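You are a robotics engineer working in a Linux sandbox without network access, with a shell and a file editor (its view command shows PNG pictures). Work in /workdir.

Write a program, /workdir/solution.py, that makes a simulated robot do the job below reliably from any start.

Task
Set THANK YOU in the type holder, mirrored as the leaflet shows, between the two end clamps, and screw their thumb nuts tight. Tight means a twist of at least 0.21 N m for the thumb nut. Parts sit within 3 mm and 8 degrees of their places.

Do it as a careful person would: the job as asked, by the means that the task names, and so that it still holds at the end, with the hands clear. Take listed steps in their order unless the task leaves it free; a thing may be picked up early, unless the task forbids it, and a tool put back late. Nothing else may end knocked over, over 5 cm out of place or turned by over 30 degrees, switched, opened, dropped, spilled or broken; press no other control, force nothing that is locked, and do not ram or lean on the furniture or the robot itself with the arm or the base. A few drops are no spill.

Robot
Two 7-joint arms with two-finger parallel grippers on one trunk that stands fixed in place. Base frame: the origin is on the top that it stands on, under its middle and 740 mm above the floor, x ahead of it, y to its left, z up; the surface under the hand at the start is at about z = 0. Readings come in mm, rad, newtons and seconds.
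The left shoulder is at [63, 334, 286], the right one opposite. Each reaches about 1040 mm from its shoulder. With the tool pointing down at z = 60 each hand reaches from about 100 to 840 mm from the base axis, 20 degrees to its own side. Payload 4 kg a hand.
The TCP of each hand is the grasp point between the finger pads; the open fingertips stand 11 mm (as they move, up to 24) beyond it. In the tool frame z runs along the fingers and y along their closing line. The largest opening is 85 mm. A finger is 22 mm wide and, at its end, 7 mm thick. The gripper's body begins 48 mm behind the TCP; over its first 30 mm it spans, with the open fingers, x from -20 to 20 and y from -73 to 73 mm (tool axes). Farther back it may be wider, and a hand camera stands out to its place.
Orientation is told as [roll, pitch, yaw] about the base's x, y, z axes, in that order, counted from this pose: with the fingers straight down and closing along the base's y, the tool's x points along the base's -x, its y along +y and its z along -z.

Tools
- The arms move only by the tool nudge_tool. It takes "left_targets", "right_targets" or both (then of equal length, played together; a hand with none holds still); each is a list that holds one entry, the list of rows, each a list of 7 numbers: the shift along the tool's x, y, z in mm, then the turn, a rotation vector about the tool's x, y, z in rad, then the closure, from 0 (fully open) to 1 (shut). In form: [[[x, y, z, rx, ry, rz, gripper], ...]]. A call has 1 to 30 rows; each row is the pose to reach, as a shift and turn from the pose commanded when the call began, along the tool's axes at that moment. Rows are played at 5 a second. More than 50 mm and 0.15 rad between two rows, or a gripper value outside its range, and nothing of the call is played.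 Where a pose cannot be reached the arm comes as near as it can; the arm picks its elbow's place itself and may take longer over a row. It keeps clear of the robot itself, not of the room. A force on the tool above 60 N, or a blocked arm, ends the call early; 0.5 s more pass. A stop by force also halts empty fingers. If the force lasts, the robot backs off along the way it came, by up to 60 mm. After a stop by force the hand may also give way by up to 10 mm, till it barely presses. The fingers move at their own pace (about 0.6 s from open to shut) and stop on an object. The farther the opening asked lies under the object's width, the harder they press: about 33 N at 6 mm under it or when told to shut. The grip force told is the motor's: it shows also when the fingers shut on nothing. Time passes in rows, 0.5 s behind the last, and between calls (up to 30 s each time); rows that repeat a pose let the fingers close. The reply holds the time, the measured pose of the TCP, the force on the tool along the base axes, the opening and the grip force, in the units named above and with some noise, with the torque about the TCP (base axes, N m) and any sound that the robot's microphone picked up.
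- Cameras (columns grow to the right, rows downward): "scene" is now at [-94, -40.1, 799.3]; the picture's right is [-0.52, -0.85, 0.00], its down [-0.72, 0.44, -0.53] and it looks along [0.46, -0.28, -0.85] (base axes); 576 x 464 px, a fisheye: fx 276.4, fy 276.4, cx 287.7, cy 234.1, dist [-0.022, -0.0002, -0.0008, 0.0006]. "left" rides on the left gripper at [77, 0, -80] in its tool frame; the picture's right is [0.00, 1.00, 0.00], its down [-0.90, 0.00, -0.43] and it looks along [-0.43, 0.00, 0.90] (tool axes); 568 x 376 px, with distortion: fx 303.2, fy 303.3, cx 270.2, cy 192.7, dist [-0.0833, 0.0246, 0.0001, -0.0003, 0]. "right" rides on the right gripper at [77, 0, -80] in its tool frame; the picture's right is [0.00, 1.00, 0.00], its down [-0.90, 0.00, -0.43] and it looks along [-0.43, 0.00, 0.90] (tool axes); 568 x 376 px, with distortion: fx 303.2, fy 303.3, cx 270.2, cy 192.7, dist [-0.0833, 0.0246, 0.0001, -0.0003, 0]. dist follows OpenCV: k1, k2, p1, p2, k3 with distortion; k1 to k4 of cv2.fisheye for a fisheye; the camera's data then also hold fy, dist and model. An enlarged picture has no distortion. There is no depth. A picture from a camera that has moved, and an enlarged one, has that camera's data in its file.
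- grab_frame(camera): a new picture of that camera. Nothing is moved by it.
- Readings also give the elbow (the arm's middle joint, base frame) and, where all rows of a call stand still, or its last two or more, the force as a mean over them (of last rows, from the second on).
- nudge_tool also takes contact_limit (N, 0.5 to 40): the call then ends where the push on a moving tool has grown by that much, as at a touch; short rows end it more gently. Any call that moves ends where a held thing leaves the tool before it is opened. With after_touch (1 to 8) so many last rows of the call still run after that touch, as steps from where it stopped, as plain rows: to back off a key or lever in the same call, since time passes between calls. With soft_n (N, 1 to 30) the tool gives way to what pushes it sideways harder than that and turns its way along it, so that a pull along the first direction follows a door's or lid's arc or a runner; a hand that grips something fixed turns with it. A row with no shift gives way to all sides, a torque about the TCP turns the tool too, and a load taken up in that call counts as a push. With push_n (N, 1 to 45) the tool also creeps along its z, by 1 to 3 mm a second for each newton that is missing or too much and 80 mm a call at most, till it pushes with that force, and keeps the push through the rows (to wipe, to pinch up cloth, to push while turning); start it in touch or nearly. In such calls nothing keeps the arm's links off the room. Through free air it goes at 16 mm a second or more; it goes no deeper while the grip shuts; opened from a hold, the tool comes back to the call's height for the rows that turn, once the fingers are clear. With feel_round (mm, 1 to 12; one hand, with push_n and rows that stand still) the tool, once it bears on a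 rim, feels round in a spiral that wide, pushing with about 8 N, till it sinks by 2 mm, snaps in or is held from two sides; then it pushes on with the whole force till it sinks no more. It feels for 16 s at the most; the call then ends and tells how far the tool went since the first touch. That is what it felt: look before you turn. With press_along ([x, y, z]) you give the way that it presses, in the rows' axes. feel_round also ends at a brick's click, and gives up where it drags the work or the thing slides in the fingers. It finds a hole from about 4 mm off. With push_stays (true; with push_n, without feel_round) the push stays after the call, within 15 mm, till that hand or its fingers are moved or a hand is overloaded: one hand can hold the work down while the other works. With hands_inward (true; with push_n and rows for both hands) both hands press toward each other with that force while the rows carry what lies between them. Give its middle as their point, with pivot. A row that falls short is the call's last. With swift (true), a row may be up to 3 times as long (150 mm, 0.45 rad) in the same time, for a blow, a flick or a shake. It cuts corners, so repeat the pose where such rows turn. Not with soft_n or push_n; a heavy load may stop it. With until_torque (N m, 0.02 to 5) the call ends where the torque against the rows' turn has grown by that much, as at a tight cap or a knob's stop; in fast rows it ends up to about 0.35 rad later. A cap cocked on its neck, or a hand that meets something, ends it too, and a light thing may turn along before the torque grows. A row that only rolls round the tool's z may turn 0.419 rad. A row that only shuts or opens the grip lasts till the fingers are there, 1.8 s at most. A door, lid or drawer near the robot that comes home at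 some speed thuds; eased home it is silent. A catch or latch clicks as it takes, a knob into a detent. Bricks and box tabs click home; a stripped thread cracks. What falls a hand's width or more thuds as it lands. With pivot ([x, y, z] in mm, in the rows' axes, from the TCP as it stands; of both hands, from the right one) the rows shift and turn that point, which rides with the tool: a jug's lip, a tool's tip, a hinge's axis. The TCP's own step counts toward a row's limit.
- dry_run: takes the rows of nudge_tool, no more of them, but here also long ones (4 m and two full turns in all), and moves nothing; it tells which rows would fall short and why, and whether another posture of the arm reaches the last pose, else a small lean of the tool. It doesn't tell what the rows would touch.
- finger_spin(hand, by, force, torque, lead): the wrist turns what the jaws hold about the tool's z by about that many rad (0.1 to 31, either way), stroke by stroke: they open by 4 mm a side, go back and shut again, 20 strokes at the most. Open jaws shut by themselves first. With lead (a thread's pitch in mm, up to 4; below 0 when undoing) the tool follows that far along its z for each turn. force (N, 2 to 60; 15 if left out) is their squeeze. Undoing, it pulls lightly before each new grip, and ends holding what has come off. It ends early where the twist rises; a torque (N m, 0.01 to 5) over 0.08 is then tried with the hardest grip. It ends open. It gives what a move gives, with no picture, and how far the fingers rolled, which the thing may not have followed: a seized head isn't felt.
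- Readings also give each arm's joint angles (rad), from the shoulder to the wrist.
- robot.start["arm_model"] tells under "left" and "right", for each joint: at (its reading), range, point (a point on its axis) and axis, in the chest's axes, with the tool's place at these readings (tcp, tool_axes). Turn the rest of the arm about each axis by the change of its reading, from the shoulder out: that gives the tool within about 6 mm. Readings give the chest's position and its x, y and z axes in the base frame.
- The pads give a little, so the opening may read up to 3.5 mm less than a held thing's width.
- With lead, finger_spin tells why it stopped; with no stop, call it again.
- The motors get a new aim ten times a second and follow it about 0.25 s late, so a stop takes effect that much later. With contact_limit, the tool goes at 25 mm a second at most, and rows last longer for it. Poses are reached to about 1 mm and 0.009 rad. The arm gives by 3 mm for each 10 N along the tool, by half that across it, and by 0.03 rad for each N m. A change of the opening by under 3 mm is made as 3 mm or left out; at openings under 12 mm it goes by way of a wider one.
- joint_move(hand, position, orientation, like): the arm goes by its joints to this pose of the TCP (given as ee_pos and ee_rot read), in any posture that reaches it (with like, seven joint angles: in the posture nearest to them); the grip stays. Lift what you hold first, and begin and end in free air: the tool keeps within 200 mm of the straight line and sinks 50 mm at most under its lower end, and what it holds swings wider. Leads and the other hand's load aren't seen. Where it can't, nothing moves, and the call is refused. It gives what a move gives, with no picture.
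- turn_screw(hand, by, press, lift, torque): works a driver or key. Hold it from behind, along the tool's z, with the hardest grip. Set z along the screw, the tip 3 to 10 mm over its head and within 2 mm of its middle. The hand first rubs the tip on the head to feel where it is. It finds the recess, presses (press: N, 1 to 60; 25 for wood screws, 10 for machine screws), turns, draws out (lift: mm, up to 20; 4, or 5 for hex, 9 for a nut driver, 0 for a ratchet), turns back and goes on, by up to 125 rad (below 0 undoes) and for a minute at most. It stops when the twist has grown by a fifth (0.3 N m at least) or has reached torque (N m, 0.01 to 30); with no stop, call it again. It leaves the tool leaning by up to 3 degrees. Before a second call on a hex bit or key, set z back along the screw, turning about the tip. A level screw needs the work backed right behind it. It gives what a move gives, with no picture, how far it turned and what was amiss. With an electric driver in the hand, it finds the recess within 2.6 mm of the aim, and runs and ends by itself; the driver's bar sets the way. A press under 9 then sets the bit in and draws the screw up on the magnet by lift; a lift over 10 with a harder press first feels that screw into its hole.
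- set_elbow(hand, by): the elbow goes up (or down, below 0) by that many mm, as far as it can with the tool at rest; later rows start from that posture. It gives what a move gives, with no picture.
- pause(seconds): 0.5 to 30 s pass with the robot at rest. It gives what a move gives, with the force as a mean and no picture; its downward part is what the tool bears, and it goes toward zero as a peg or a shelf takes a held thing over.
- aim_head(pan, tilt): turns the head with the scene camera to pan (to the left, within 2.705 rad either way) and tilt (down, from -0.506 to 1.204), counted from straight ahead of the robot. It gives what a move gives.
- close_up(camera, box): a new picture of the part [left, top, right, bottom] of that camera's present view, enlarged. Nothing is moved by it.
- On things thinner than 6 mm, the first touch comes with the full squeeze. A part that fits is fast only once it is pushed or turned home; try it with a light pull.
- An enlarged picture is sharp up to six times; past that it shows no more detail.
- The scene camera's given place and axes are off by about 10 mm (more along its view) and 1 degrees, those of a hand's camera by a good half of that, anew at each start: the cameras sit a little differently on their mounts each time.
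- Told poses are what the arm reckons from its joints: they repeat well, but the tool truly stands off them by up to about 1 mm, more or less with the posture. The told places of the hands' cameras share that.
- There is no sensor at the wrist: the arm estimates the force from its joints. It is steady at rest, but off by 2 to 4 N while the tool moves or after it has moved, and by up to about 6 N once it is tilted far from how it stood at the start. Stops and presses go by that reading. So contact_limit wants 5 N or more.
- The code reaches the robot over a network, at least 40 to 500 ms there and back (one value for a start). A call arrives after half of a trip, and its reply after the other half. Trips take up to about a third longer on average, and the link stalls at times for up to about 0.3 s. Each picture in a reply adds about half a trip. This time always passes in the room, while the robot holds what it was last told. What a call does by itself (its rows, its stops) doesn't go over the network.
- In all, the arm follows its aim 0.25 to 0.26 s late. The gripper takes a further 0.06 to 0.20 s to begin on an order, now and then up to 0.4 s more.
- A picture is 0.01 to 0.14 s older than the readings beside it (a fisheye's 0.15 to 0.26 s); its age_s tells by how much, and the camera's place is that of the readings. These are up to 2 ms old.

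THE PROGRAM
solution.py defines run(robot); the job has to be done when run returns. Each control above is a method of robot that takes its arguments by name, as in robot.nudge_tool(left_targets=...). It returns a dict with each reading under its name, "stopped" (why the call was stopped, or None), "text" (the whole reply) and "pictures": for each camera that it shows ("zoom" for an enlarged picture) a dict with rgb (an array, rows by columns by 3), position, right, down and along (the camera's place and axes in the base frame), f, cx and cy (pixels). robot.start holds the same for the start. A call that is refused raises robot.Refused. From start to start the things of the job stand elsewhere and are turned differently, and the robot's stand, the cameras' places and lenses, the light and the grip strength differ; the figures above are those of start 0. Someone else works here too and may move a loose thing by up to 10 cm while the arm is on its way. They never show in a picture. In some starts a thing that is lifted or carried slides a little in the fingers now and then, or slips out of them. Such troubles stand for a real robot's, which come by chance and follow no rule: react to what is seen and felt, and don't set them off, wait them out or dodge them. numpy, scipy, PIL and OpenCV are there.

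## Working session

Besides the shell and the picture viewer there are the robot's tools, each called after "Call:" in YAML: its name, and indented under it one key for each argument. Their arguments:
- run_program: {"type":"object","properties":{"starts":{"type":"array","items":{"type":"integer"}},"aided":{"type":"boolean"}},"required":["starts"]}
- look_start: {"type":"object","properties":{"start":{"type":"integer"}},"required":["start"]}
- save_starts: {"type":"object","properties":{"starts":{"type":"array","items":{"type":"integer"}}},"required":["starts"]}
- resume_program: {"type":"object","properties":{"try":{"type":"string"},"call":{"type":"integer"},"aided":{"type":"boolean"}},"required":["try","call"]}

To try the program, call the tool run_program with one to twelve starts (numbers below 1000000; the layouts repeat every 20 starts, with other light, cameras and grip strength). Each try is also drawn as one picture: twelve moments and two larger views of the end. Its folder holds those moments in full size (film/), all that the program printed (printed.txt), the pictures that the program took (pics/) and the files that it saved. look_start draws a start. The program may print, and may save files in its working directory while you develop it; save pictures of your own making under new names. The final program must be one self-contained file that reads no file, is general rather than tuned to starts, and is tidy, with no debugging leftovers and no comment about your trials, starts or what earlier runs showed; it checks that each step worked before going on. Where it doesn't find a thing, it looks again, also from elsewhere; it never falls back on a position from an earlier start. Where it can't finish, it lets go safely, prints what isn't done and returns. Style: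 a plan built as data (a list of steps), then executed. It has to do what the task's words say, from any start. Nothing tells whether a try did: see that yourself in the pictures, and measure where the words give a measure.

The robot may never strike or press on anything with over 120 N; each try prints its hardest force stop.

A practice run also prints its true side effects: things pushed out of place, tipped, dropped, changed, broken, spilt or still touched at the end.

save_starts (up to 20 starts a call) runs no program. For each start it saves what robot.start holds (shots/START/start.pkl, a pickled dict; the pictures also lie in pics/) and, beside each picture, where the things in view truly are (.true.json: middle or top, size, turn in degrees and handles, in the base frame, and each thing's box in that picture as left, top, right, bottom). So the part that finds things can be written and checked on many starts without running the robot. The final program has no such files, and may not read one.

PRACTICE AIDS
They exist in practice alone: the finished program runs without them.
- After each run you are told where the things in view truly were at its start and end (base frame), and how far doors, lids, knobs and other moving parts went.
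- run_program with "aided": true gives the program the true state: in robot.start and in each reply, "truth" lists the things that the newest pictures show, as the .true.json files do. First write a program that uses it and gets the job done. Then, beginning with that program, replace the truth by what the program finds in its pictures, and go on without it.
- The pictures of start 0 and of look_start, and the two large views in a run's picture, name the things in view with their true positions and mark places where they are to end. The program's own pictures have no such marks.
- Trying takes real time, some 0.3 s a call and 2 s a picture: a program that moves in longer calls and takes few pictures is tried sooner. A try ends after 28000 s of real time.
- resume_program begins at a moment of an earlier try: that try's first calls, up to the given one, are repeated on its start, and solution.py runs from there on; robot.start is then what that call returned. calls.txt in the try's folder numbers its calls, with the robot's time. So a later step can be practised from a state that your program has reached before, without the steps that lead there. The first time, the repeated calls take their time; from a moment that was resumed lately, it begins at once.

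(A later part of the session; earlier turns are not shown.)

```bash
cd /workdir && wc -l src/*.py && cat build.sh && cat src/a_head.py && cat src/d_room.py
```

```text
  310 src/a_head.py
  384 src/b_vision.py
  243 src/c_arm.py
  323 src/d_room.py
  500 src/e_job.py
  107 src/z_debug.py
 1867 total
#!/bin/sh
cd /workdir
cat src/[a-e]_*.py > solution.py
cp solution.py sol.py
if [ "$1" = dbg ]; then cat src/z_debug.py >> solution.py; fi
"""Sets THANK YOU in the type holder, between the end clamps, and screws the thumb nuts tight.

Lengths are in mm and angles in rad.  A frame is a 4 x 4 matrix; a pose is (x, y, z, yaw, pitch).
The holder's frame has x to the right as seen from the red rail, and y from the red rail to the
grey one.  A part's frame lies in its underside: under the middle of a block, with y toward the
top of its letter, and under the hole of a nut or clamp, with x from a clamp's bar to its tab.
The hand's frame lies in the TCP, with z toward the wrist, y along the closing line and the camera
on the side of -x.
"""
import itertools
from contextlib import suppress
from dataclasses import dataclass
from functools import cache, cached_property

import cv2
import numpy as np
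from numpy import pi
from numpy.linalg import inv, norm
from scipy.ndimage import gaussian_filter1d
from scipy.optimize import least_squares
from scipy.spatial.transform import Rotation

# ---------------------------------------------------------------------------------- the job

PLATE_TOP, RAIL_TOP, STUD_TOP = 12.0, 22.0, 34.5
STUD_X, ROW_Y = 100.0, 28.4
COLUMNS = [-48.7 + 24.2 * k for k in range(5)]
THREAD_LEAD = 1.25
# The squeeze (N) and the twist (N m) of each spell of turning a nut.  Weak fingers slip short of the first twist.
SPINS = [(15, 0.35)] + [(40, 0.35)] * 3 + [(40, 0.28)] * 3


@dataclass(frozen=True)
class Step:
    action: str
    kind: str
    place: tuple  # x, y, z and yaw in the holder's frame

    def __str__(self):
        return f"{self.action} the {self.kind} at x {self.place[0]:.0f}, y {self.place[1]:.0f}"


PLAN = [
    Step("hang", "clamp", (-STUD_X, 0, PLATE_TOP, pi)),
    Step("hang", "clamp", (STUD_X, 0, PLATE_TOP, 0)),
    *[Step("set", kind, (x, y, PLATE_TOP, 0))
      for y, row in ((ROW_Y, ("K", "N", "A", "H", "T")), (-ROW_Y, ("heart", "U", "O", "Y", "heart")))
      for x, kind in zip(COLUMNS, row)],
    Step("screw", "nut", (-STUD_X, 0, RAIL_TOP, 0)),
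    Step("screw", "nut", (STUD_X, 0, RAIL_TOP, 0)),
]


class Setback(Exception):
    """A step did not work, and may be tried again."""


class Impasse(Exception):
    """The job cannot be finished."""


# ---------------------------------------------------------------------------------- geometry

def frame(x=0.0, y=0.0, z=0.0, yaw=0.0, pitch=0.0):
    """The frame of a pose, or the frames of arrays of them."""
    c, s, cp, sp = np.cos(yaw), np.sin(yaw), np.cos(pitch), np.sin(pitch)
    cells = np.broadcast_arrays(c * cp, -s, c * sp, x, s * cp, c, s * sp, y, -sp, 0, cp, z, 0, 0, 0, 1)
    return np.stack(cells, -1).reshape(cells[0].shape + (4, 4)).astype(float)


def rigid(shift, rotation):
    result = np.eye(4)
    result[:3, :3], result[:3, 3] = rotation, shift
    return result


def twist(vector):
    """The frame of a shift and a rotation vector."""
    return rigid(vector[:3], cv2.Rodrigues(np.asarray(vector[3:6], float))[0])


def untwist(matrix):
    return np.r_[matrix[:3, 3], Rotation.from_matrix(matrix[:3, :3]).as_rotvec()]


def pose_of(matrix):
    yaw = np.arctan2(-matrix[0, 1], matrix[1, 1])
    return np.r_[matrix[:3, 3], yaw, np.arctan2(-matrix[2, 0], matrix[2, 2])]


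def apply(matrix, points):
    return np.asarray(points, float) @ matrix[:3, :3].T + matrix[:3, 3]


def wrap(angle, period=2 * pi):
    return (angle + period / 2) % period - period / 2


def grid(xs, ys, z=0.0):
    x, y = np.meshgrid(xs, ys)
    return np.stack([x, y, np.full(x.shape, z)], -1)


def apart(a, b):
    """The distance between two frames as seen from above."""
    return norm(a[:2, 3] - b[:2, 3])


@dataclass
class Solid:
    """A box with rounded edges; with two sizes of zero, a rod."""
    place: np.ndarray
    half: tuple
    radius: float = 0.0

    def distance(self, points):
        beyond = np.abs((points - self.place[:3, 3]) @ self.place[:3, :3]) - self.half
        return norm(np.maximum(beyond, 0), axis=-1) + np.minimum(beyond.max(-1), 0) - self.radius


def rod(start, end, radius):
    start, end = np.asarray(start, float), np.asarray(end, float)
    dx, dy, dz = end - start
    place = frame(*(start + end) / 2, np.arctan2(dy, dx), np.arctan2(np.hypot(dx, dy), dz))
    return Solid(place, (0, 0, norm(end - start) / 2), radius)


def clearance(balls, solids):
    """The least gap between balls (x, y, z, radius) and solids."""
    return min(((s.distance(balls[..., :3]) - balls[..., 3]).min() for s in solids), default=np.inf)


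# ---------------------------------------------------------------------------------- the parts

# Colour weights that are higher inside an outline than outside; ANY takes any change of colour.
INK, BLUE, RED, GREY, ANY = (0, -1, 0), (-1, 0, 1), (1, -1, 0), (-0.5, 0, 1), (0, 0, 0)


def arc(x, y, radius, start, end, count=7):
    angles = np.radians(np.linspace(start, end, count))
    return list(zip(x + radius * np.cos(angles), y + radius * np.sin(angles)))


def both_sides(right_half):
    return right_half + [(-x, y) for x, y in reversed(right_half)]


def edge_points(lines, top, foot, colour, spacing=1.0):
    """Rows of x, y, outward normal, top height, foot height and colour weights along polylines.

    The inside lies to the left of a line.  Where the face under an edge is turned to the camera,
    the outline is seen at the foot; with a foot of nan such an edge is left out.
    """
    rows = []
    for line in lines:
        for a, b in itertools.pairwise(np.array(line, float)):
            length = norm(b - a)
            if length > 0.3:
                along, count = (b - a) / length, max(1, round(length / spacing) - 1)
                for offset in (np.arange(count) - (count - 1) / 2) * length / (count + 1):
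                    rows.append([*((a + b) / 2 + offset * along), along[1], -along[0], top, foot, *colour])
    return np.array(rows)


def closed(polygons):
    return [polygon + polygon[:1] for polygon in polygons]


def prism(outline, bottom, top, bare_bottom=(), bare_top=()):
    """Rows of a point on a prism and its outward normal, as long as the area that it stands for.

    The bare polygons are left out of its ends.
    """
    rows = []
    for z, sense, bare in ((bottom, -1, bare_bottom), (top, 1, bare_top)):
        polygons = [np.float32(polygon) for polygon in (outline, *bare)]
        rows += [(x, y, z, 0, 0, 4 * sense) for x, y in itertools.product(np.arange(-43.01, 44, 2), repeat=2)
                 if sum(cv2.pointPolygonTest(polygon, (x, y), False) > 0 for polygon in polygons) % 2]
    for a, b in itertools.pairwise(np.array(outline + outline[:1], float)):
        along, up = int(norm(b - a) / 2) + 1, int((top - bottom) / 2)
        dx, dy = (b - a) / along * (top - bottom) / up
        rows += [(*(a + (b - a) * (i + 0.5) / along), bottom + (top - bottom) * (k + 0.5) / up, dy, -dx, 0)
                 for i in range(along) for k in range(up)]
    return np.array(rows)


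@dataclass
class Shape:
    family: str
    polygons: list  # the figure that is seen from above
    height: float
    edges: np.ndarray
    material: str
    skin: np.ndarray  # the surface on which the material shows
    boxes: list  # x of the middle, half length and half width of what it fills
    grasps: list  # a frame with y along the closing line, the width there, and whether it can be put in so
    depth: float  # how far the fingertips reach down past its middle when it is put in
    symmetry: int = 1


def grasps(height, *lines):
    """Both ways of gripping along each level line (x, yaw, width, direct), and from top to underside."""
    frames = [(frame(x, 0, height / 2, yaw), width, direct) for x, yaw, width, direct in lines]
    frames.append((twist((0, 0, height / 2, pi / 2, 0, 0)), height, False))
    return [(line @ frame(yaw=yaw), width, direct) for line, width, direct in frames for yaw in (0, pi)]


def block(*polygons, family="letter", symmetry=1):
    feet = edge_points([[(11.35, -15), (11.35, 15)], [(-11.35, 15), (-11.35, -15)]], np.nan, 0, ANY, 2)
    edges = np.vstack([edge_points(closed(polygons), 28.6, 26.3, INK), feet])
    skin = prism(both_sides([(12, -16), (12, 16)]), 0, 26.3, bare_top=polygons)
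    return Shape(family, polygons, 28.6, edges, "wood", skin, [(0, 12, 16)],
                 grasps(28.6, (0, 0, 32, True), (0, pi / 2, 24, False)), 0.8, symmetry)


def stadium(radius):
    return both_sides(arc(0, -3, radius, -90, 0) + arc(0, 3, radius, 0, 90))


CLAMP = [[(-39, -44), (-25, -44), (-25, -13), (18, -13), (18, 13), (-25, 13), (-25, 44), (-39, 44)]]
NUT, BOSS = [arc(0, 0, 14.3, 0, 360, 37)], [arc(0, 0, 8, 0, 360, 25)]
DISC = 9.0  # the height of the middle of a nut's disc, which stands on its boss
SHAPES = {
    "T": block(both_sides([(2, -13), (2, 9), (10, 9), (10, 13)])),
    "H": block(both_sides([(6, -2), (6, -13), (10, -13), (10, 13), (6, 13), (6, 2)]), symmetry=2),
    "A": block(both_sides([(4.1, -7), (5.8, -13), (10, -13), (2.65, 13)]),
               [(0, 7.1), (2.9, -3), (-2.9, -3)]),
    "N": block([(-10, -13), (-5.2, -13), (6, 5.4), (6, -13), (10, -13), (10, 13), (5.2, 13),
                (-6, -5.4), (-6, 13), (-10, 13)], symmetry=2),
    "K": block([(-10, -13), (-5.15, -13), (2.85, -0.65), (6, -3.9), (6, -13), (10, -13), (10, 13),
                (6, 13), (6, 2.3), (-4.35, 13), (-10, 13), (-0.25, 2.65)]),
    "Y": block(both_sides([(2, -13), (2, -1.3), (10, 13), (5.4, 13), (0, 3.2)])),
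    "O": block(stadium(10), stadium(6)[::-1], symmetry=2),
    "U": block(both_sides(arc(0, -3, 10, -90, 0) + [(10, 13), (6, 13)] + arc(0, -3, 6, 0, -90))),
    "heart": block(both_sides([(0, -10.3)] + arc(4.8, 3.9, 5.25, -40, 156, 11)), family="heart"),
    "clamp": Shape("clamp", CLAMP, 10.0,
                   np.vstack([edge_points(closed(CLAMP), 9.8, np.nan, BLUE, 2),
                              edge_points([arc(0, 0, 4.6, 360, 0, 25)], 10, 10, ANY)]),
                   "blue", prism(*CLAMP, 0, 10), [(-32, 7, 44), (-3.5, 21.5, 13)],
                   grasps(10, (0, 0, 26, True), (-10.5, pi / 2, 57, False)), 2.5),
    "nut": Shape("nut", NUT, 14.0, edge_points(NUT + [arc(0, 0, 4.3, 360, 0, 37)], 14, 14, ANY, 3),
                 "brass", np.vstack([prism(*NUT, 4, 14, bare_bottom=BOSS), prism(*BOSS, 0, 4, bare_top=BOSS)]),
                 [(0, 14.3, 6), (0, 10, 10), (0, 6, 14.3)],
                 grasps(14, *[(0, k * pi / 4, 28.5, True) for k in range(4)]), 3.5, 40),
}

PLATE_CORNERS = [[(s * x, s * y) for x, y in corner] for s in (1, -1) for corner in (
    [(84, -55.4), (124, -55.4), (124, -16)], [(124, 16), (124, 55.4), (84, 55.4)])]
HOLDER_EDGES = np.vstack([
    edge_points(PLATE_CORNERS, 11.6, np.nan, GREY, 3),
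    edge_points([[(-77, -55.1), (77, -55.1)], [(77, -44.75), (-77, -44.75)]], 20.5, np.nan, RED, 3),
    edge_points([[(77.8, -53.4), (77.8, -46.2)], [(-77.8, -46.2), (-77.8, -53.4)]], RAIL_TOP, np.nan, RED),
])


@dataclass(eq=False)
class Part:
    kind: str
    place: np.ndarray
    seen_from: float = 0.0  # the distance of the camera that saw it
    stray: bool = False  # it may lie in any way, and was not found by the figure on its top

    @property
    def shape(self):
        return SHAPES[self.kind]

    @property
    def middle(self):
        return apply(self.place, (0, 0, self.shape.height / 2))

    @property
    def tilt(self):
        return np.arccos(np.clip(self.place[2, 2], -1, 1))

    @property
    def is_plain(self):
        """Whether it stands upright and its kind is sure.  A stray block has yet to be read."""
        return self.tilt < 0.02 and not (self.stray and self.shape.material == "wood")

    def corners(self, margin=0.0):
        """Points on the edges of its top and its underside."""
        return apply(self.place, [(x + u * (a + margin), v * (b + margin), z) for x, a, b in self.shape.boxes
                                  for u in (-1, 0, 1) for v in (-1, 0, 1) for z in (-margin, self.shape.height + margin)])

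    def solids(self):
        half = self.shape.height / 2
        return [Solid(self.place @ frame(x, 0, half), (a, b, half)) for x, a, b in self.shape.boxes]

    def overlaps(self, other):
        return apart(self.place, other.place) < 70 and min(
            solid.distance(a.middle) for a, b in ((self, other), (other, self)) for solid in b.solids()) < 9

    def lowered(self, level):
        """Its frame when it is lowered till it touches that level."""
        return frame(z=level - self.corners()[:, 2].min()) @ self.place

    def is_at(self, goal):
        shift = untwist(inv(goal) @ self.place)
        turn = wrap(shift[5], 2 * pi / self.shape.symmetry)
        return norm(shift[:3]) < 3 and abs(turn) < 0.12 and self.tilt < 0.12


def stray(kind, place, level):
    """A stray part.  If it is close to the table's level, it is taken to lie there."""
    part = Part(kind, place, stray=True)
    if part.corners()[:, 2].min() < level + 5:
        part.place = part.lowered(level)
    return part


# ---------------------------------------------------------------------------------- planning

HOLDER_BOXES = [(0, 0, 124, 56, PLATE_TOP), (0, 0, 142, 11, PLATE_TOP), (0, 0, 59, 12, RAIL_TOP),
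                (0, 50, 78, 5, RAIL_TOP), (0, -50, 78, 5, RAIL_TOP),
                (STUD_X, 0, 4, 4, STUD_TOP), (-STUD_X, 0, 4, 4, STUD_TOP)]
TABLE_CELLS = grid(np.arange(-550, 551, 50), np.arange(-350, 351, 50), 15).reshape(-1, 3)
FREE_SPOTS = grid(np.arange(-300, 301, 60), np.arange(-250, 111, 60)).reshape(-1, 3)
PITCHES = np.arange(-9, 10) * 0.1
DEPTHS = [9.5, 4.5, 3.5, 2.5, 0.8, -3]  # how far the fingertips may reach down past the middle of a part
SHIFTS = [-4.5, 0, 3]  # and how far aside, so that they also clear the table when it has been turned over
RESTS = [(360, HIGH), (460, HIGH), (350, 450), (245, 135)]  # radius from the shoulder, and height
TABLE = Solid(frame(z=-50), (2000, 2000, 50))
PLAY = 10.0  # the fingers open by this much more than a part is wide


@dataclass
class Hold:
    arm: Arm
    part: Part
    grip: np.ndarray  # the hand's frame in the part's
    width: float
    stance: np.ndarray  # the part's frame over a spot, as near to upright as this hold can lay it down

    @property
    def held(self):
        return Part(self.part.kind, self.arm.hand @ inv(self.grip))

    @property
    def rights(self):
        return self.stance[2, 2] > self.part.place[2, 2] + 0.01

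    @property
    def bites(self):
        """Whether the pads reach far enough.  A nut that they grip short of its middle is squeezed out."""
        return self.part.kind != "nut" or apply(inv(self.grip), (0, 0, DISC))[2] + tip_depth(self.width) > -2

    def pose(self, place):
        return self.arm.unwound(place @ self.grip)

    def fingers(self):
        return hand_balls(round(self.width + PLAY))
< truncated lines 365-387 >
...:
        polar = dice.normal(start + (end - start) * share, (0.2, 90, 0, 1, 0.15))
        return np.r_[polar[:2], dice.uniform(CARRY, HIGH + 30), polar[3:]]

    detours = [[np.r_[start[:3], end[3:]]], [np.r_[end[:3], start[3:]]], [raised(end, start[2])],
               [raised(start, end[2])], [raised(start, HIGH), raised(end, HIGH)]]
    detours += [[np.r_[polar[0], radius, 135, roll, 0] for polar in (start, end)]
                for radius in (225, 245) for roll in (start[3], end[3], -2, -1, 0, 1, 2)]
    detours += [[astray(0.5)] for _ in range(100)] + [[astray(0.15), astray(0.85)] for _ in range(400)]
    yield from sorted((arm.arcs([start, *vias, end]) for vias in detours
                       if all(arm.strain(via) < 1 for via in arm.poses(vias))), key=len)


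class Room:
    """What is known of the table, and the ways that the arms can take over it."""

    def __init__(self, arms):
        self.arms = arms
        self.fixed = POST + [arm.column for arm in arms]
        self.holder, self.furniture = None, []
        self.loose, self.placed = [], {}
        self.unseen, self.lost_at = np.ones(len(TABLE_CELLS), bool), None
        self.barred = []

    @property
    def obstacles(self):
        return self.fixed + self.furniture

    def furnish(self, views):
        leaflet, _ = max((find_leaflet(view, self.holder) for view in views), key=lambda found: found[1])
        wall, _ = max((find_wall(view, self.holder) for view in views), key=lambda found: found[1])
        sheet = leaflet @ frame(0, -7, 0, pi / 2, -pi / 3)
        self.furniture = [Solid(sheet @ frame(150, 0, -20), (150, 210, 20), 8),
                          Solid(leaflet @ frame(0, 155, 125), (210, 35, 130), 8),
                          Solid(wall @ frame(0, 200, 500), (2000, 200, 1000))]

    def relax(self):
        """Forgets the barred poses, and gives up the margin round the leaflet."""
        self.barred.clear()
        for solid in self.furniture:
            solid.radius = 0

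    def holder_solids(self):
        return [Solid(self.holder @ frame(x, y, top / 2), (a, b, top / 2)) for x, y, a, b, top in HOLDER_BOXES]

    @property
    def known(self):
        return [*self.loose, *self.placed.values()]

    def neighbours(self, place, but=None):
        """The low things round a place."""
        parts = [part for part in self.known if part is not but and apart(part.place, place) < 150]
        return [solid for part in parts for solid in part.solids()] + self.holder_solids()

    def parts(self, kind):
        return [part for part in self.loose if part.kind == kind]

    def on_holder(self, place):
        x, y, _ = apply(inv(self.holder), place[:3, 3])
        return abs(x) < 128 and abs(y) < 60

    def is_free(self, spot, radius, but=None):
        return clearance(np.r_[spot[:2, 3], 5, radius], self.neighbours(spot, but) + self.obstacles) > 0

    # What the pictures show

    def in_sight(self, eye, points, solids, radius=0.0):
        """For each point, whether a cone of that radius from the eye to it is clear of the solids."""
        points = np.reshape(points, (-1, 1, 3))
        lengths = norm(points - eye, axis=-1, keepdims=True)
        shares = 45 / lengths + (1 - 45 / lengths) * np.linspace(0, 1, 24)[:, None]
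        rays = eye + shares * (points - eye)
        return np.all([(solid.distance(rays) > radius * shares[..., 0]).all(1) for solid in solids], axis=0)

    def in_plain_view(self, view, points, solids):
        points = np.reshape(points, (-1, 3))
        around = points[:, None] + grid([-25, 25], [-25, 25]).reshape(-1, 3)
        sharp = norm(points - view.eye, axis=1) ** 2 / view.eye[2] < 1.9 * view.picture["f"]
        return sharp & np.isfinite(view.colours(around)).all((1, 2)) & self.in_sight(view.eye, points, solids, 20)

    def notice(self, view, base, screens=None):
        """Takes the parts in a picture into the list.  Given what may screen parts, strikes out the missing."""
        solids = (screens or []) + self.obstacles
        if screens:
            self.unseen &= ~self.in_plain_view(view, apply(base, TABLE_CELLS), solids)
            self.loose = [part for part in self.loose if not self.in_plain_view(view, part.middle, solids)[0]
                          or part.stray and agreement(view, part) > 0]
        seen = [part for part in self.loose if part.stray]
        for _, part in sorted((hit for family in FAMILIES for hit in match(view, base, family)),
                              key=lambda hit: -hit[0]):
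            if not any(part.overlaps(other) for other in seen):
                seen.append(part)
                if not self.on_holder(part.place) and self.in_sight(view.eye, part.middle, solids)[0]:
                    self.enter(part, view)

    def enter(self, part, view):
        part.seen_from = norm(view.eye - part.middle)
        same = [other for other in self.loose if part.overlaps(other) or
                other.kind == part.kind and apart(part.place, other.place) < 30]
        if all(part.seen_from < max(other.seen_from, 300) for other in same):
            self.loose = [other for other in self.loose if other not in same] + [part]

    def suspects(self, view, base, kind, screens):
        """Points at which a picture shows the material of a kind of part, though no part is known there."""
        points = blobs(view, base, SHAPES[kind].material, self.known)
        return list(points[self.in_sight(view.eye, points, screens + self.obstacles, 12)])

    def lose(self, place):
        """Marks the table round a place as to be looked at anew."""
        self.lost_at = np.r_[place[:2, 3], 15]
        self.unseen |= norm(apply(self.holder, TABLE_CELLS) - self.lost_at, axis=1) < 150

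    # Ways

    def easy(self, arm, joints, path, others=(), elbow_free=False):
        """For each pose of a path, whether the joints are off their ends and the links are clear."""
        postures, links = arm.follow(joints, path, elbow_free)
        least_spare, least_gap = (0.02, 0) if elbow_free else (0.06, 8)
        off_ends = (arm.spare(postures) > np.minimum(least_spare, arm.spare(joints) - 0.03)).all(1)
        solids = [solid for solid in (*self.obstacles, *others) if solid is not arm.column]
        gaps = np.min([solid.distance(links[..., :3]).min(1) for solid in solids], axis=0) - LINK
        return off_ends & (gaps > least_gap) & (np.abs(postures[:, 2] - joints[2]) < 0.8)

    def way(self, arm, start, end, balls, others=()):
        """The poses of the quickest clear way between two, or None."""
        solids = [*self.obstacles, *others, *(solid for part in self.loose if part.stray for solid in part.solids())]
        margin = min(20, clearance(place_balls([start, end], balls), solids) - 1)
        clear = (path for path in paths(arm, start, end) if clearance(place_balls(path, balls), solids) > margin
                 and clearance(place_balls(subdivide([start, *path], 15), balls), solids) > margin)
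        joints = arm.posture(start)
        return next((path for path in clear if self.easy(arm, joints, path, others)[1:].all()), None)

    def allows(self, arm, poses, balls, margin):
        """Whether the arm can go straight through the poses."""
        if max(map(arm.strain, poses)) > 1:
            return False
        if any(arm is other and travel(poses[0], pose) < 0.15 for other, pose in self.barred):
            return False
        if clearance(place_balls(np.linspace(poses[0], poses[-1], 5), balls), self.obstacles) < margin:
            return False
        joints = arm.posture(poses[0])
        return arm.spare(joints).min() > 0.09 and self.easy(arm, joints, np.array(poses)).all()

    def fits(self, hold, place, low_things=()):
        """Whether the hand can come down to the part, or with it, at that place."""
        pose = hold.pose(place)
        return (clearance(place_balls(np.linspace(pose, above(pose), 7), hold.fingers()), low_things) > 0.9
                and self.allows(hold.arm, [above(pose), pose], hold.balls(), 4))

    def holds(self, part):
        """The holds by which a part can be taken and put in place."""
        if not part.is_plain:
            return
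        shape, low_things = part.shape, self.neighbours(part.place, part)
        for arm, (line, width, direct) in itertools.product(self.arms, shape.grasps):
            hold = Hold(arm, part, line @ frame(z=tip_depth(width) - shape.depth), width, np.eye(4))
            if direct and self.fits(hold, part.place, low_things):
                yield hold

    def any_holds(self, part):
        """The holds by which a part can be taken and laid down on the table, however it lies."""
        low_things = self.neighbours(part.place, part)
        level = [(line, width) for line, width, _ in part.shape.grasps if abs((part.place @ line)[2, 1]) < 0.02]
        for arm, (line, width), pitch in itertools.product(self.arms, level, PITCHES):
            *middle, lean = pose_of(part.place @ line)
            turns = [turn for turn in wrap(np.arange(4) * pi / 2 - lean) if abs(pitch + turn) < PITCHES[-1] + 0.01]
            turn = max(turns, key=lambda turn: (frame(pitch=lean + turn) @ inv(line))[2, 2] - abs(turn) / 10)
            stance = Part(part.kind, frame(pitch=lean + turn) @ rigid((0, 0, 0), line[:3, :3].T)).lowered(0)
            plain = [(depth, 0) for depth in DEPTHS if depth <= part.shape.depth]
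            for depth, shift in itertools.product(DEPTHS, SHIFTS) if abs(turn) > 1 else plain:
                tips = frame(*middle) @ frame(shift * np.sign(pitch), 0, 11 * abs(np.sin(pitch)) - depth, 0, pitch)
                hold = Hold(arm, part, inv(part.place) @ tips @ frame(z=tip_depth(width)), width, stance)
                on_table = place_balls([hold.pose(part.lowered(0)), hold.pose(stance)], hold.fingers())
                if hold.bites and clearance(on_table, [TABLE]) > 1.5 and self.fits(hold, part.place, low_things):
                    yield hold
                    break

    def goals(self, hold, step):
        """The frames in which the hold can put its part in place."""
        symmetry = hold.part.shape.symmetry
        for yaw in np.arange(symmetry) * 2 * pi / symmetry:
            goal = hold.arm.holder @ frame(*step.place) @ frame(yaw=yaw)
            if step.action != "screw" or 0.6 < hold.arm.polar(hold.pose(goal))[3] < 2.2:
                yield goal

    def spots(self, hold, but=None):
        """Frames on the table in which the hold's part can be laid down."""
        places = [hold.arm.holder @ frame(*spot) for spot in FREE_SPOTS]
        return [place @ frame(yaw=yaw) @ hold.stance for place in places if self.is_free(place, 70, but)
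                for yaw in np.arange(0.2, 2 * pi, pi / 3)]

    def can_carry(self, hold, goal):
        arm, pick, put = hold.arm, above(hold.pose(hold.part.place)), above(hold.pose(goal))
        return self.fits(hold, goal) and self.way(arm, pick, put, hold.balls()) is not None

    def can_fetch(self, hold):
        return self.way(hold.arm, hold.arm.pose, above(hold.pose(hold.part.place)), hold.balls()) is not None

    def is_handy(self, part, step):
        """Whether a part can with ease be put in place from where it lies, or else be turned more upright."""
        if part.tilt > 0.02:
            return any(hold.rights for hold in self.any_holds(part))
        return part.kind != step.kind or any(
            self.can_carry(hold, goal) for hold in self.holds(part)
            if not hold.arm.strain(hold.pose(part.place)) for goal in self.goals(hold, step))

    def transfer(self, parts, step):
        """A hold by which one of the parts can be put in place, and its goal."""
        transfers = [(hold, goal) for part in parts for hold in self.holds(part) for goal in self.goals(hold, step)]
        return next(((hold, goal) for hold, goal in sorted(transfers, key=lambda transfer: effort(*transfer))
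                     if self.can_carry(hold, goal) and self.can_fetch(hold)), None)

    def relocation(self, parts, step):
        """A hold by which one of the parts can be laid where it is handier, and its goal."""
        holds = sorted((hold for part in parts for hold in self.any_holds(part)),
                       key=lambda hold: effort(hold, hold.part.place) - 30 * hold.rights)
        for hold in filter(self.can_fetch, holds[:30]):
            spots = [spot for spot in self.spots(hold, hold.part) if hold.arm.strain(hold.pose(spot)) < 0.6]
            handy = (spot for spot in sorted(spots, key=lambda spot: effort(hold, spot)) if self.fits(hold, spot)
                     and (hold.rights or self.is_handy(Part(hold.part.kind, spot), step)))
            for spot in itertools.islice(handy, 5):
                if self.can_carry(hold, spot):
                    return hold, spot
        return None

    def plan(self, step):
        """A hold, the part's goal, and whether that is its place in the holder and not just a handier one."""
        parts = [part for part in self.parts(step.kind) if self.on_holder(part.place)] or self.parts(step.kind)
        crowd = [other for other in self.loose
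                 if other not in parts and any(apart(other.place, part.place) < 70 for part in parts)]
        for method, choice in ((self.transfer, parts), (self.relocation, parts), (self.relocation, crowd)):
            found = method(choice, step)
            if found:
                return *found, method == self.transfer
        return None

    def outlooks(self, point, heights):
        """Arms and poses from which a hand's camera has the point in the middle, the handiest first."""
        choices = [(arm, arm.unwound(frame(*point[:2], height, yaw) @ frame(39 - 0.48 * height)))
                   for arm in self.arms for height in heights for yaw in np.arange(0, 2 * pi, pi / 6)]
        for arm, pose in sorted(choices, key=lambda choice: travel(choice[0].pose, choice[1])):
            if (self.in_sight(apply(frame(*pose), CAMERA), point, self.obstacles, 10)[0]
                    and self.allows(arm, [pose], hand_balls(FULL_OPENING), 20)):
                yield arm, pose

    def rests(self, arm):
        """Poses in which an arm can wait, as far as it can swing to either side; the handiest first."""
        start, _, _, roll, _ = arm.polar(arm.pose)
        found = []
        for sense in (1, -1):
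            for bearing in np.arange(start + sense * 0.125, sense * 2.9, sense * 0.25):
                poses = arm.poses([(bearing, radius, z, np.clip(roll, -1.5, 1.5), 0) for radius, z in RESTS])
                poses = [pose for pose in poses if self.allows(arm, [pose], hand_balls(FULL_OPENING), 20)]
                if not poses:
                    break
                found += [pose for pose in poses if abs(apply(inv(self.holder), pose[:3])[0]) < 800]
        return sorted(found, key=lambda pose: travel(arm.pose, pose) + norm(pose[:2] - arm.shoulder[:2]) / 200
                      - norm(pose[:2] + arm.shoulder[:2] * (-1, 1)) / 100)
```

```bash
cd /workdir && sed -n 1,420p src/e_job.py
```

```text
# ---------------------------------------------------------------------------------- the work

# The hand's x, z and yaw in the holder's frame for the views by which its camera is calibrated.
CALIBRATION_VIEWS = [(-50, 220, 0), (-100, 110, 0), (100, 110, 0), (100, 110, pi), (-100, 110, pi), (50, 220, pi)]
UPRIGHT_SHARE = 0.82  # fewer of a nut's edges agree with a close view if it lies upside down
ATTEMPTS = 20


class Job:
    def __init__(self, robot):
        self.robot = robot
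        self.arms = [Arm(robot, name) for name in ("left", "right")]
        self.room = Room(self.arms)
        self.scene_mount = np.eye(4)
        self.hold = None

    # Getting about

    def other(self, arm):
        return self.arms[arm is self.arms[0]]

    def follow(self, arm, path):
        """Plays a path.  The elbow drifts aside as the hand turns, and is raised again when need be."""
        raised = False
        while len(path):
            easy = self.room.easy(arm, arm.joints, path[:ROWS], self.other(arm).solids(), elbow_free=True)
            stretch = path[:len(easy) if easy.all() else np.argmin(easy)]
            passable = len(stretch) and arm.would_pass(stretch)
            if passable:
                hindrance = arm.play(stretch)
                if hindrance:
                    raise Setback(f"the {arm.name} arm was stopped on its way: {hindrance}")
                path = path[len(stretch):]
            elif raised:
                self.room.barred.append((arm, path[-1]))
                raise Setback(f"the {arm.name} arm cannot go the way that was planned")
            raised = not (passable and easy.all()) or arm.swivel(arm.joints) > 0.4
            if raised:
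                arm.raise_elbow()

    def balls(self, arm):
        """Balls that fill the hand and what it holds."""
        if self.hold and self.hold.arm is arm:
            return self.hold.balls()
        return hand_balls(round(arm.opening))

    def travel(self, arm, pose):
        """Takes an arm to a pose.  It first draws back if the other arm cannot get out of its way."""
        for _ in range(2):
            path = self.room.way(arm, arm.pose, pose, self.balls(arm))
            if path is None:
                break
            sweep = [arm.follow(arm.posture(arm.pose), path)[1], place_balls([*path, above(pose, 30)], self.balls(arm))]
            if self.make_room(self.other(arm), np.vstack([part.reshape(-1, 4) for part in sweep])):
                return self.follow(arm, path)
            self.rest(arm, sorted(self.room.rests(arm), key=lambda rest: -norm(rest[:2] - self.other(arm).pose[:2])))
        self.room.barred.append((arm, pose))
        raise Setback(f"the {arm.name} arm has no clear way")

    def make_room(self, arm, sweep):
        """Takes an arm out of the way of the other.  Returns whether that worked."""
        gap = clearance(sweep, arm.solids())
        if gap < 50:
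            gaps = [(min(clearance(sweep, arm.solids(pose)), 70), pose) for pose in self.room.rests(arm)]
            self.rest(arm, [pose for wider, pose in sorted(gaps, key=lambda pair: -pair[0]) if wider > max(gap, 0) + 10])
        return clearance(sweep, arm.solids()) > 5

    def rest(self, arm, poses):
        for pose in itertools.islice(poses, 4):
            path = self.room.way(arm, arm.pose, pose, self.balls(arm), self.other(arm).solids())
            if path is not None:
                return self.follow(arm, path)

    def unfold(self):
        """Brings an arm that is bent backward into the plain posture."""
        for arm in self.arms:
            if arm.joints[[1, 5]].min() < 0:
                arm.move(above(arm.pose, max(arm.pose[2], HIGH)))
                arm.unfold(next((pose for pose in self.room.rests(arm) if pose[2] >= HIGH), arm.pose))

    def views_of(self, point, heights):
        """Views of a point by the hands' cameras, each from another side."""
        tried = []
        while True:
            choices = ((arm, pose) for arm, pose in self.room.outlooks(point, heights)
                       if all(abs(wrap(pose[3] - yaw)) > 1 for yaw in tried))
            arm, pose = next(choices, (None, None))
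            if arm is None:
                return
            tried.append(pose[3])
            with suppress(Setback):
                self.travel(arm, pose)
                yield arm, arm.look()

    # Finding things

    def scene(self):
        return View(self.robot.grab_frame(camera="scene")["pictures"]["scene"], self.scene_mount)

    def scene_tiles(self, scene):
        """Enlarged pictures that cover the table."""
        tiles, size = [], scene.rgb.shape[1::-1]
        for x, y in itertools.product((-380, 0, 380), (-160, 160)):
            corners = scene.pixels(apply(self.room.holder, grid([x - 230, x + 230], [y - 200, y + 200]))).reshape(-1, 2)
            low, high = np.clip([corners.min(0), corners.max(0)], 0, size)
            if (high - low).min() > 20:
                with suppress(self.robot.Refused):
                    reply = self.robot.close_up(camera="scene", box=[*map(int, low), *map(int, high)])
                    tiles.append(reply["pictures"]["zoom"])
        return tiles

    def spot_holder(self):
        """A view of the scene that shows the holder, and the holder's frame in it."""
        scene = View(self.robot.start["pictures"]["scene"], self.scene_mount)
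        for pan in (0, -0.6, 0.6, None):
            holder = find_holder(scene)
            if holder is not None:
                return scene, holder
            if pan is not None:
                self.robot.aim_head(pan=pan, tilt=1.0)
                scene = self.scene()
        raise Setback("the type holder is not to be seen")

    def overlook_holder(self):
        """The holder's frame as a hand's camera sees it from high up."""
        for _, view in self.views_of(self.room.holder[:3, 3], [HIGH]):
            guess = find_holder(view)
            if guess is None or travel(pose_of(inv(guess) @ self.room.holder), np.zeros(5)) > 0.4:
                guess = self.room.holder
            _, share, traced = fit(view, HOLDER_EDGES, guess, *HOLDER_FIT)
            if share > 0.5:
                return calibrate([view], [traced], guess, HAND_MOUNT, FREE_ON_TABLE)[1]
        raise Setback("the hands' cameras do not find the type holder")

    def calibrate_hand(self, arm):
        """Finds the mount of the hand's camera and the holder's frame.  Returns the pictures taken."""
        room, views, traces = self.room, [], []
        for x, z, yaw in CALIBRATION_VIEWS:
            polar = arm.polar(arm.unwound(room.holder @ frame(x, 0, z, yaw)))
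            choices = [arm.poses(polar + (0, out, up, turn, 0)) for out, up, turn in sorted(
                itertools.product((0, 40, -40, 80, -80, -120, -160), (0, 50), (0, 0.5, -0.5)),
                key=lambda change: norm(np.multiply(change, (1, 1, 100))))]
            pose = next((pose for pose in choices if room.allows(arm, [pose], hand_balls(FULL_OPENING), 20)), None)
            if pose is not None:
                with suppress(Setback):
                    self.travel(arm, pose)
                    view = arm.look()
                    _, share, traced = fit(view, HOLDER_EDGES, room.holder, *HOLDER_FIT)
                    if share > 0.25:
                        views.append(view)
                        traces.append(traced)
        if len(views) >= 3:
            mount, holder, _ = calibrate(views, traces, room.holder, HAND_MOUNT, FREE_ON_TABLE)
            views = [View(view.picture, mount) for view in views]
            traces = [trace(view, HOLDER_EDGES, holder, 2) for view in views]
            mount, holder, error = calibrate(views, traces, holder, HAND_MOUNT, FREE_ON_TABLE)
            if error < 0.5:
                arm.mount, arm.holder = mount, holder
                return [view.picture for view in views]
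        print(f"The {arm.name} hand's camera could not be calibrated, so that hand is left out.")
        return []

    def survey(self):
        room = self.room
        for arm in self.arms:
            if arm.pose[2] < HIGH:
                arm.move(above(arm.pose, HIGH))
        scene, room.holder = self.spot_holder()
        traced = fit(scene, HOLDER_EDGES, room.holder, HOLDER_FIT[0], (15, 8, 6))[2]
        tiles = self.scene_tiles(scene)
        room.furnish([scene])

        def align(holder):
            room.holder = holder
            self.scene_mount = calibrate([scene], [traced], holder, SCENE_MOUNT, np.full(6, 1e-4))[0]
            room.furnish([View(scene.picture, self.scene_mount)])

        self.unfold()
        align(self.overlook_holder())
        pictures = {}
        for arm in sorted(self.arms, key=lambda arm: apart(arm.hand, room.holder)):
            pictures[arm] = self.calibrate_hand(arm)
            if pictures[arm]:
                align(arm.holder)
        room.arms = [arm for arm in self.arms if pictures[arm]]
        for tile in tiles:
            room.notice(View(tile, self.scene_mount), room.holder)
        for arm in room.arms:
            for picture in pictures[arm][::5]:
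                room.notice(View(picture, arm.mount), arm.holder)

    def screens(self):
        """What the arms and the part in hand hide."""
        return [solid for thing in self.arms + ([self.hold.held] if self.hold else []) for solid in thing.solids()]

    def take_in(self, view, base):
        self.room.notice(view, base, self.screens())

    def examine(self, kind, point):
        """Looks from all sides at what may be a part of that kind, and takes it into the list if it is."""
        room, views, material = self.room, [], SHAPES[kind].material
        for count, (arm, view) in zip(range(4), self.views_of(point, [150, 220, HIGH])):
            self.take_in(view, arm.holder)
            room.loose = [part for part in room.loose if part.kind != kind or norm(part.middle - point) > 35]
            near = [blob for blob in blobs(view, arm.holder, material, room.known) if norm(blob - point) < 60]
            if near:
                views.append(view)
                point = min(near, key=lambda blob: norm(blob - point))
            elif count and not views:
                return
        if len(views) > 1:
            part, filled = locate(views, kind, point, room.known, arm.holder[2, 3])
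            if filled > 0.35:
                room.loose.append(part)

    def search_views(self):
        """Lists of views and their bases: where a part was lost, from the head, and all over the table."""
        room = self.room
        cells = apply(room.holder, TABLE_CELLS)

        def by_hand(point):
            return [(view, arm.holder) for arm, view in itertools.islice(self.views_of(point, [220, HIGH]), 1)]

        if room.lost_at is not None:
            yield by_hand(room.lost_at)
        yield [(View(tile, self.scene_mount), room.holder) for tile in self.scene_tiles(self.scene())]
        for anew in (False, True):
            room.unseen |= anew
            while room.unseen.any():
                crowds = (norm(cells[:, None] - cells[room.unseen], axis=-1) < 160).sum(1)
                index = np.argmax(crowds * room.unseen)
                room.unseen[index] = False
                yield by_hand(cells[index])

    def search(self, kind, count):
        """Looks round till so many parts of a kind are known."""
        room, examined = self.room, []
        for views in self.search_views():
            for view, base in views:
                self.take_in(view, base)
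            for point in [point for pair in views for point in room.suspects(*pair, kind, self.screens())]:
                if len(room.parts(kind)) < count and all(norm(point - other) > 30 for other in examined):
                    examined.append(point)
                    self.examine(kind, point)
            if len(room.parts(kind)) >= count:
                room.lost_at = None
                return
        raise Impasse(f"a {kind} is not to be found")

    # Handling parts

    def inspect(self, hold):
        """Looks at the part under the hand.  Returns whether it is still about there, and can be taken so."""
        room, arm, old = self.room, hold.arm, hold.part
        view, part = arm.look(), old
        if not (old.stray and agreement(view, old) > 0.3):
            room.loose.remove(old)
            self.take_in(view, arm.holder)
            part = min(room.parts(old.kind), key=lambda part: apart(part.place, old.place), default=None)
            if old.stray or part is None or apart(part.place, old.place) > 20:
                room.barred.append((arm, arm.pose))
                room.lose(old.place)
                self.examine(old.kind, old.middle)
                return False
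        elif not old.is_plain:
            return True
        place, share, _ = fit(view, part.shape.edges, part.place, *STANDING_FIT)
        if part.kind == "nut" and share < UPRIGHT_SHARE:
            room.loose.remove(part)
            room.loose.append(stray(part.kind, part.place @ frame(z=2 * DISC, pitch=pi), arm.holder[2, 3]))
            return False
        x, y, _, yaw, _ = pose_of(place if share > 0.5 else part.place)
        old_yaw = pose_of(old.place)[3]
        turn = wrap(yaw - old_yaw, 2 * pi / part.shape.symmetry)
        part.place, hold.part = frame(x, y, part.place[2, 3], old_yaw + turn), part
        return abs(turn) < 0.3 and room.fits(hold, part.place, room.neighbours(part.place, part))

    def pick_up(self, hold):
        room, arm, pose = self.room, hold.arm, hold.pose(hold.part.place)
        room.loose.remove(hold.part)
        if arm.feel(above(pose, pose[2] + 25), pose):
            arm.set_opening(0)
        if abs(arm.width - hold.width) > 2.5:
            arm.set_opening(hold.width + PLAY)
            room.barred.append((arm, above(pose)))
            room.lose(hold.part.place)
            raise Setback(f"the fingers did not get hold of the {hold.part.kind}")
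        self.hold = hold
        arm.go(pose + (0, 0, 25, 0, 0), above(pose))

    def check_hold(self):
        """Measures how the part sits in the fingers.  Returns the view."""
        hold, arm = self.hold, self.hold.arm
        if abs(arm.width - hold.width) > 2.5:
            raise Setback(f"the {hold.part.kind} has slipped")
        view = arm.look()
        place, share, _ = fit(view, hold.part.shape.edges, hold.held.place, *HELD_FIT, pose_of(hold.grip)[3])
        if share < 0.5:
            raise Setback(f"the {hold.part.kind} does not sit in the fingers as it should")
        hold.grip = inv(place) @ arm.hand
        return view

    def check_stand(self, level):
        """Measures the hold more closely, now that the part is known to stand at that level."""
        hold, arm = self.hold, self.hold.arm
        view, place = arm.look(), hold.held.place
        ray = apply(place, (0, 0, hold.part.shape.height)) - view.eye
        guess = frame(*place[:3, 3] + ray * (level - place[2, 3]) / ray[2], pose_of(place)[3])
        place, share, _ = fit(view, hold.part.shape.edges, guess, *STANDING_FIT)
        if share > 0.5:
            hold.grip = inv(place) @ arm.hand

    def lower(self, goal, *offsets):
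        """Takes the part slowly through offsets (x, z) from its goal.  Returns how high above that it ends."""
        hold, arm = self.hold, self.hold.arm
        if offsets:
            arm.feel(*(hold.pose(arm.holder @ frame(x, 0, z) @ inv(arm.holder) @ goal) for x, z in offsets))
        return hold.held.place[2, 3] - goal[2, 3]

    def let_go(self):
        hold, self.hold = self.hold, None
        hold.arm.set_opening(hold.width + PLAY)

    def lift(self, arm):
        if arm.pose[2] < CARRY - 3:
            arm.go(above(arm.pose))

    def lay_down(self, spot):
        """Lays the part on the table, if the spot is free."""
        hold = self.hold
        self.take_in(hold.arm.look(), hold.arm.holder)
        if not self.room.is_free(spot, 62):
            raise Setback("the spot on the table is taken")
        self.lower(spot, (0, 25), (0, -1))
        self.let_go()
        self.room.loose.append(Part(hold.part.kind, spot, stray=spot[2, 2] < 0.9))
        self.lift(hold.arm)

    # The three actions; each begins with the part held over its goal

    def hang(self, step, goal, depth=2.5):
        """Puts the part's hole over the stud and lowers it till it is less than depth above its goal."""
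        arm = self.hold.arm
        for _ in range(3):
            self.check_hold()
            height = self.lower(goal, (0, STUD_TOP - step.place[2] + 5), (0, depth - 3.5))
            if height > depth:
                arm.stay(2, push_n=10, feel_round=3)
                height = self.lower(goal)
            if height < depth:
                return self.let_go()
            self.lift(arm)
        raise Setback(f"the {step.kind} does not go over the stud")

    def set(self, step, goal):
        """Lowers the block a little to the right of its place, and slides it against its neighbour."""
        arm, lead = self.hold.arm, min(3, COLUMNS[-1] - step.place[0])
        over_rails = RAIL_TOP - PLATE_TOP + 3
        self.check_hold()
        for aside in (3, 3, 3, 14, 26):
            height = self.lower(goal, (aside, 35), (aside, over_rails), (lead, over_rails), (lead, -2.5))
            if height < 5:
                self.check_stand(PLATE_TOP)
                self.lower(goal, (0, 0))
                return self.let_go()
            if height < over_rails + 2:
                self.check_stand(RAIL_TOP)
                self.lift(arm)
            else:
                self.lift(arm)
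                self.check_hold()
        raise Setback(f"the {step.kind} block does not go down between the rails")

    def screw(self, step, goal):
        """Starts the nut on its stud and turns it tight.  The fingers creep up it, and are set anew in between."""
        hold, arm = self.hold, self.hold.arm
        self.hang(step, goal, depth=10)
        for force, torque in SPINS:
            if arm.spin(force, torque):
                return
            arm.stay()
            arm.feel(hold.pose(frame(z=1) @ goal))
        print(f"Not sure: the twist was not reached at the step to {step}.")

    def sighting(self, view, kind, goal):
        """The part that a picture shows at that goal, or None."""
        place, share, _ = fit(view, SHAPES[kind].edges, goal, *STANDING_FIT)
        part = Part(kind, place)
        return part if share > 0.5 and part.is_at(goal) else None

    def confirm(self, steps, views):
        """Looks till the parts of the steps have been seen in their places.  The others count as lost."""
        room, steps = self.room, list(steps)
        for step in steps:
            room.placed.pop(step, None)
        for arm, view in views:
            for step in list(steps):
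                part = self.sighting(view, step.kind, arm.holder @ frame(*step.place))
                if part:
                    room.placed[step] = part
                    steps.remove(step)
            if not steps:
                return
        room.lose(room.holder @ frame(*steps[0].place))
        trouble = Impasse if any(step.action == "screw" for step in steps) else Setback
        raise trouble(f"the {steps[0].kind} does not sit in its place")

    def verify(self, arm, step, goal):
        self.lift(arm)
        others = itertools.islice(self.views_of(goal[:3, 3], [CARRY + 30, 220]), 2)
        self.confirm([step], itertools.chain([(arm, arm.look())], others))

    # The plan

    def attempt(self, step):
        """Puts a part in place, or does what must come first: finds it, or lays it where it is handier."""
        room = self.room
        needed = sum(other.kind == step.kind and other not in room.placed for other in PLAN)
        if len(room.parts(step.kind)) < needed:
            self.search(step.kind, needed)
```

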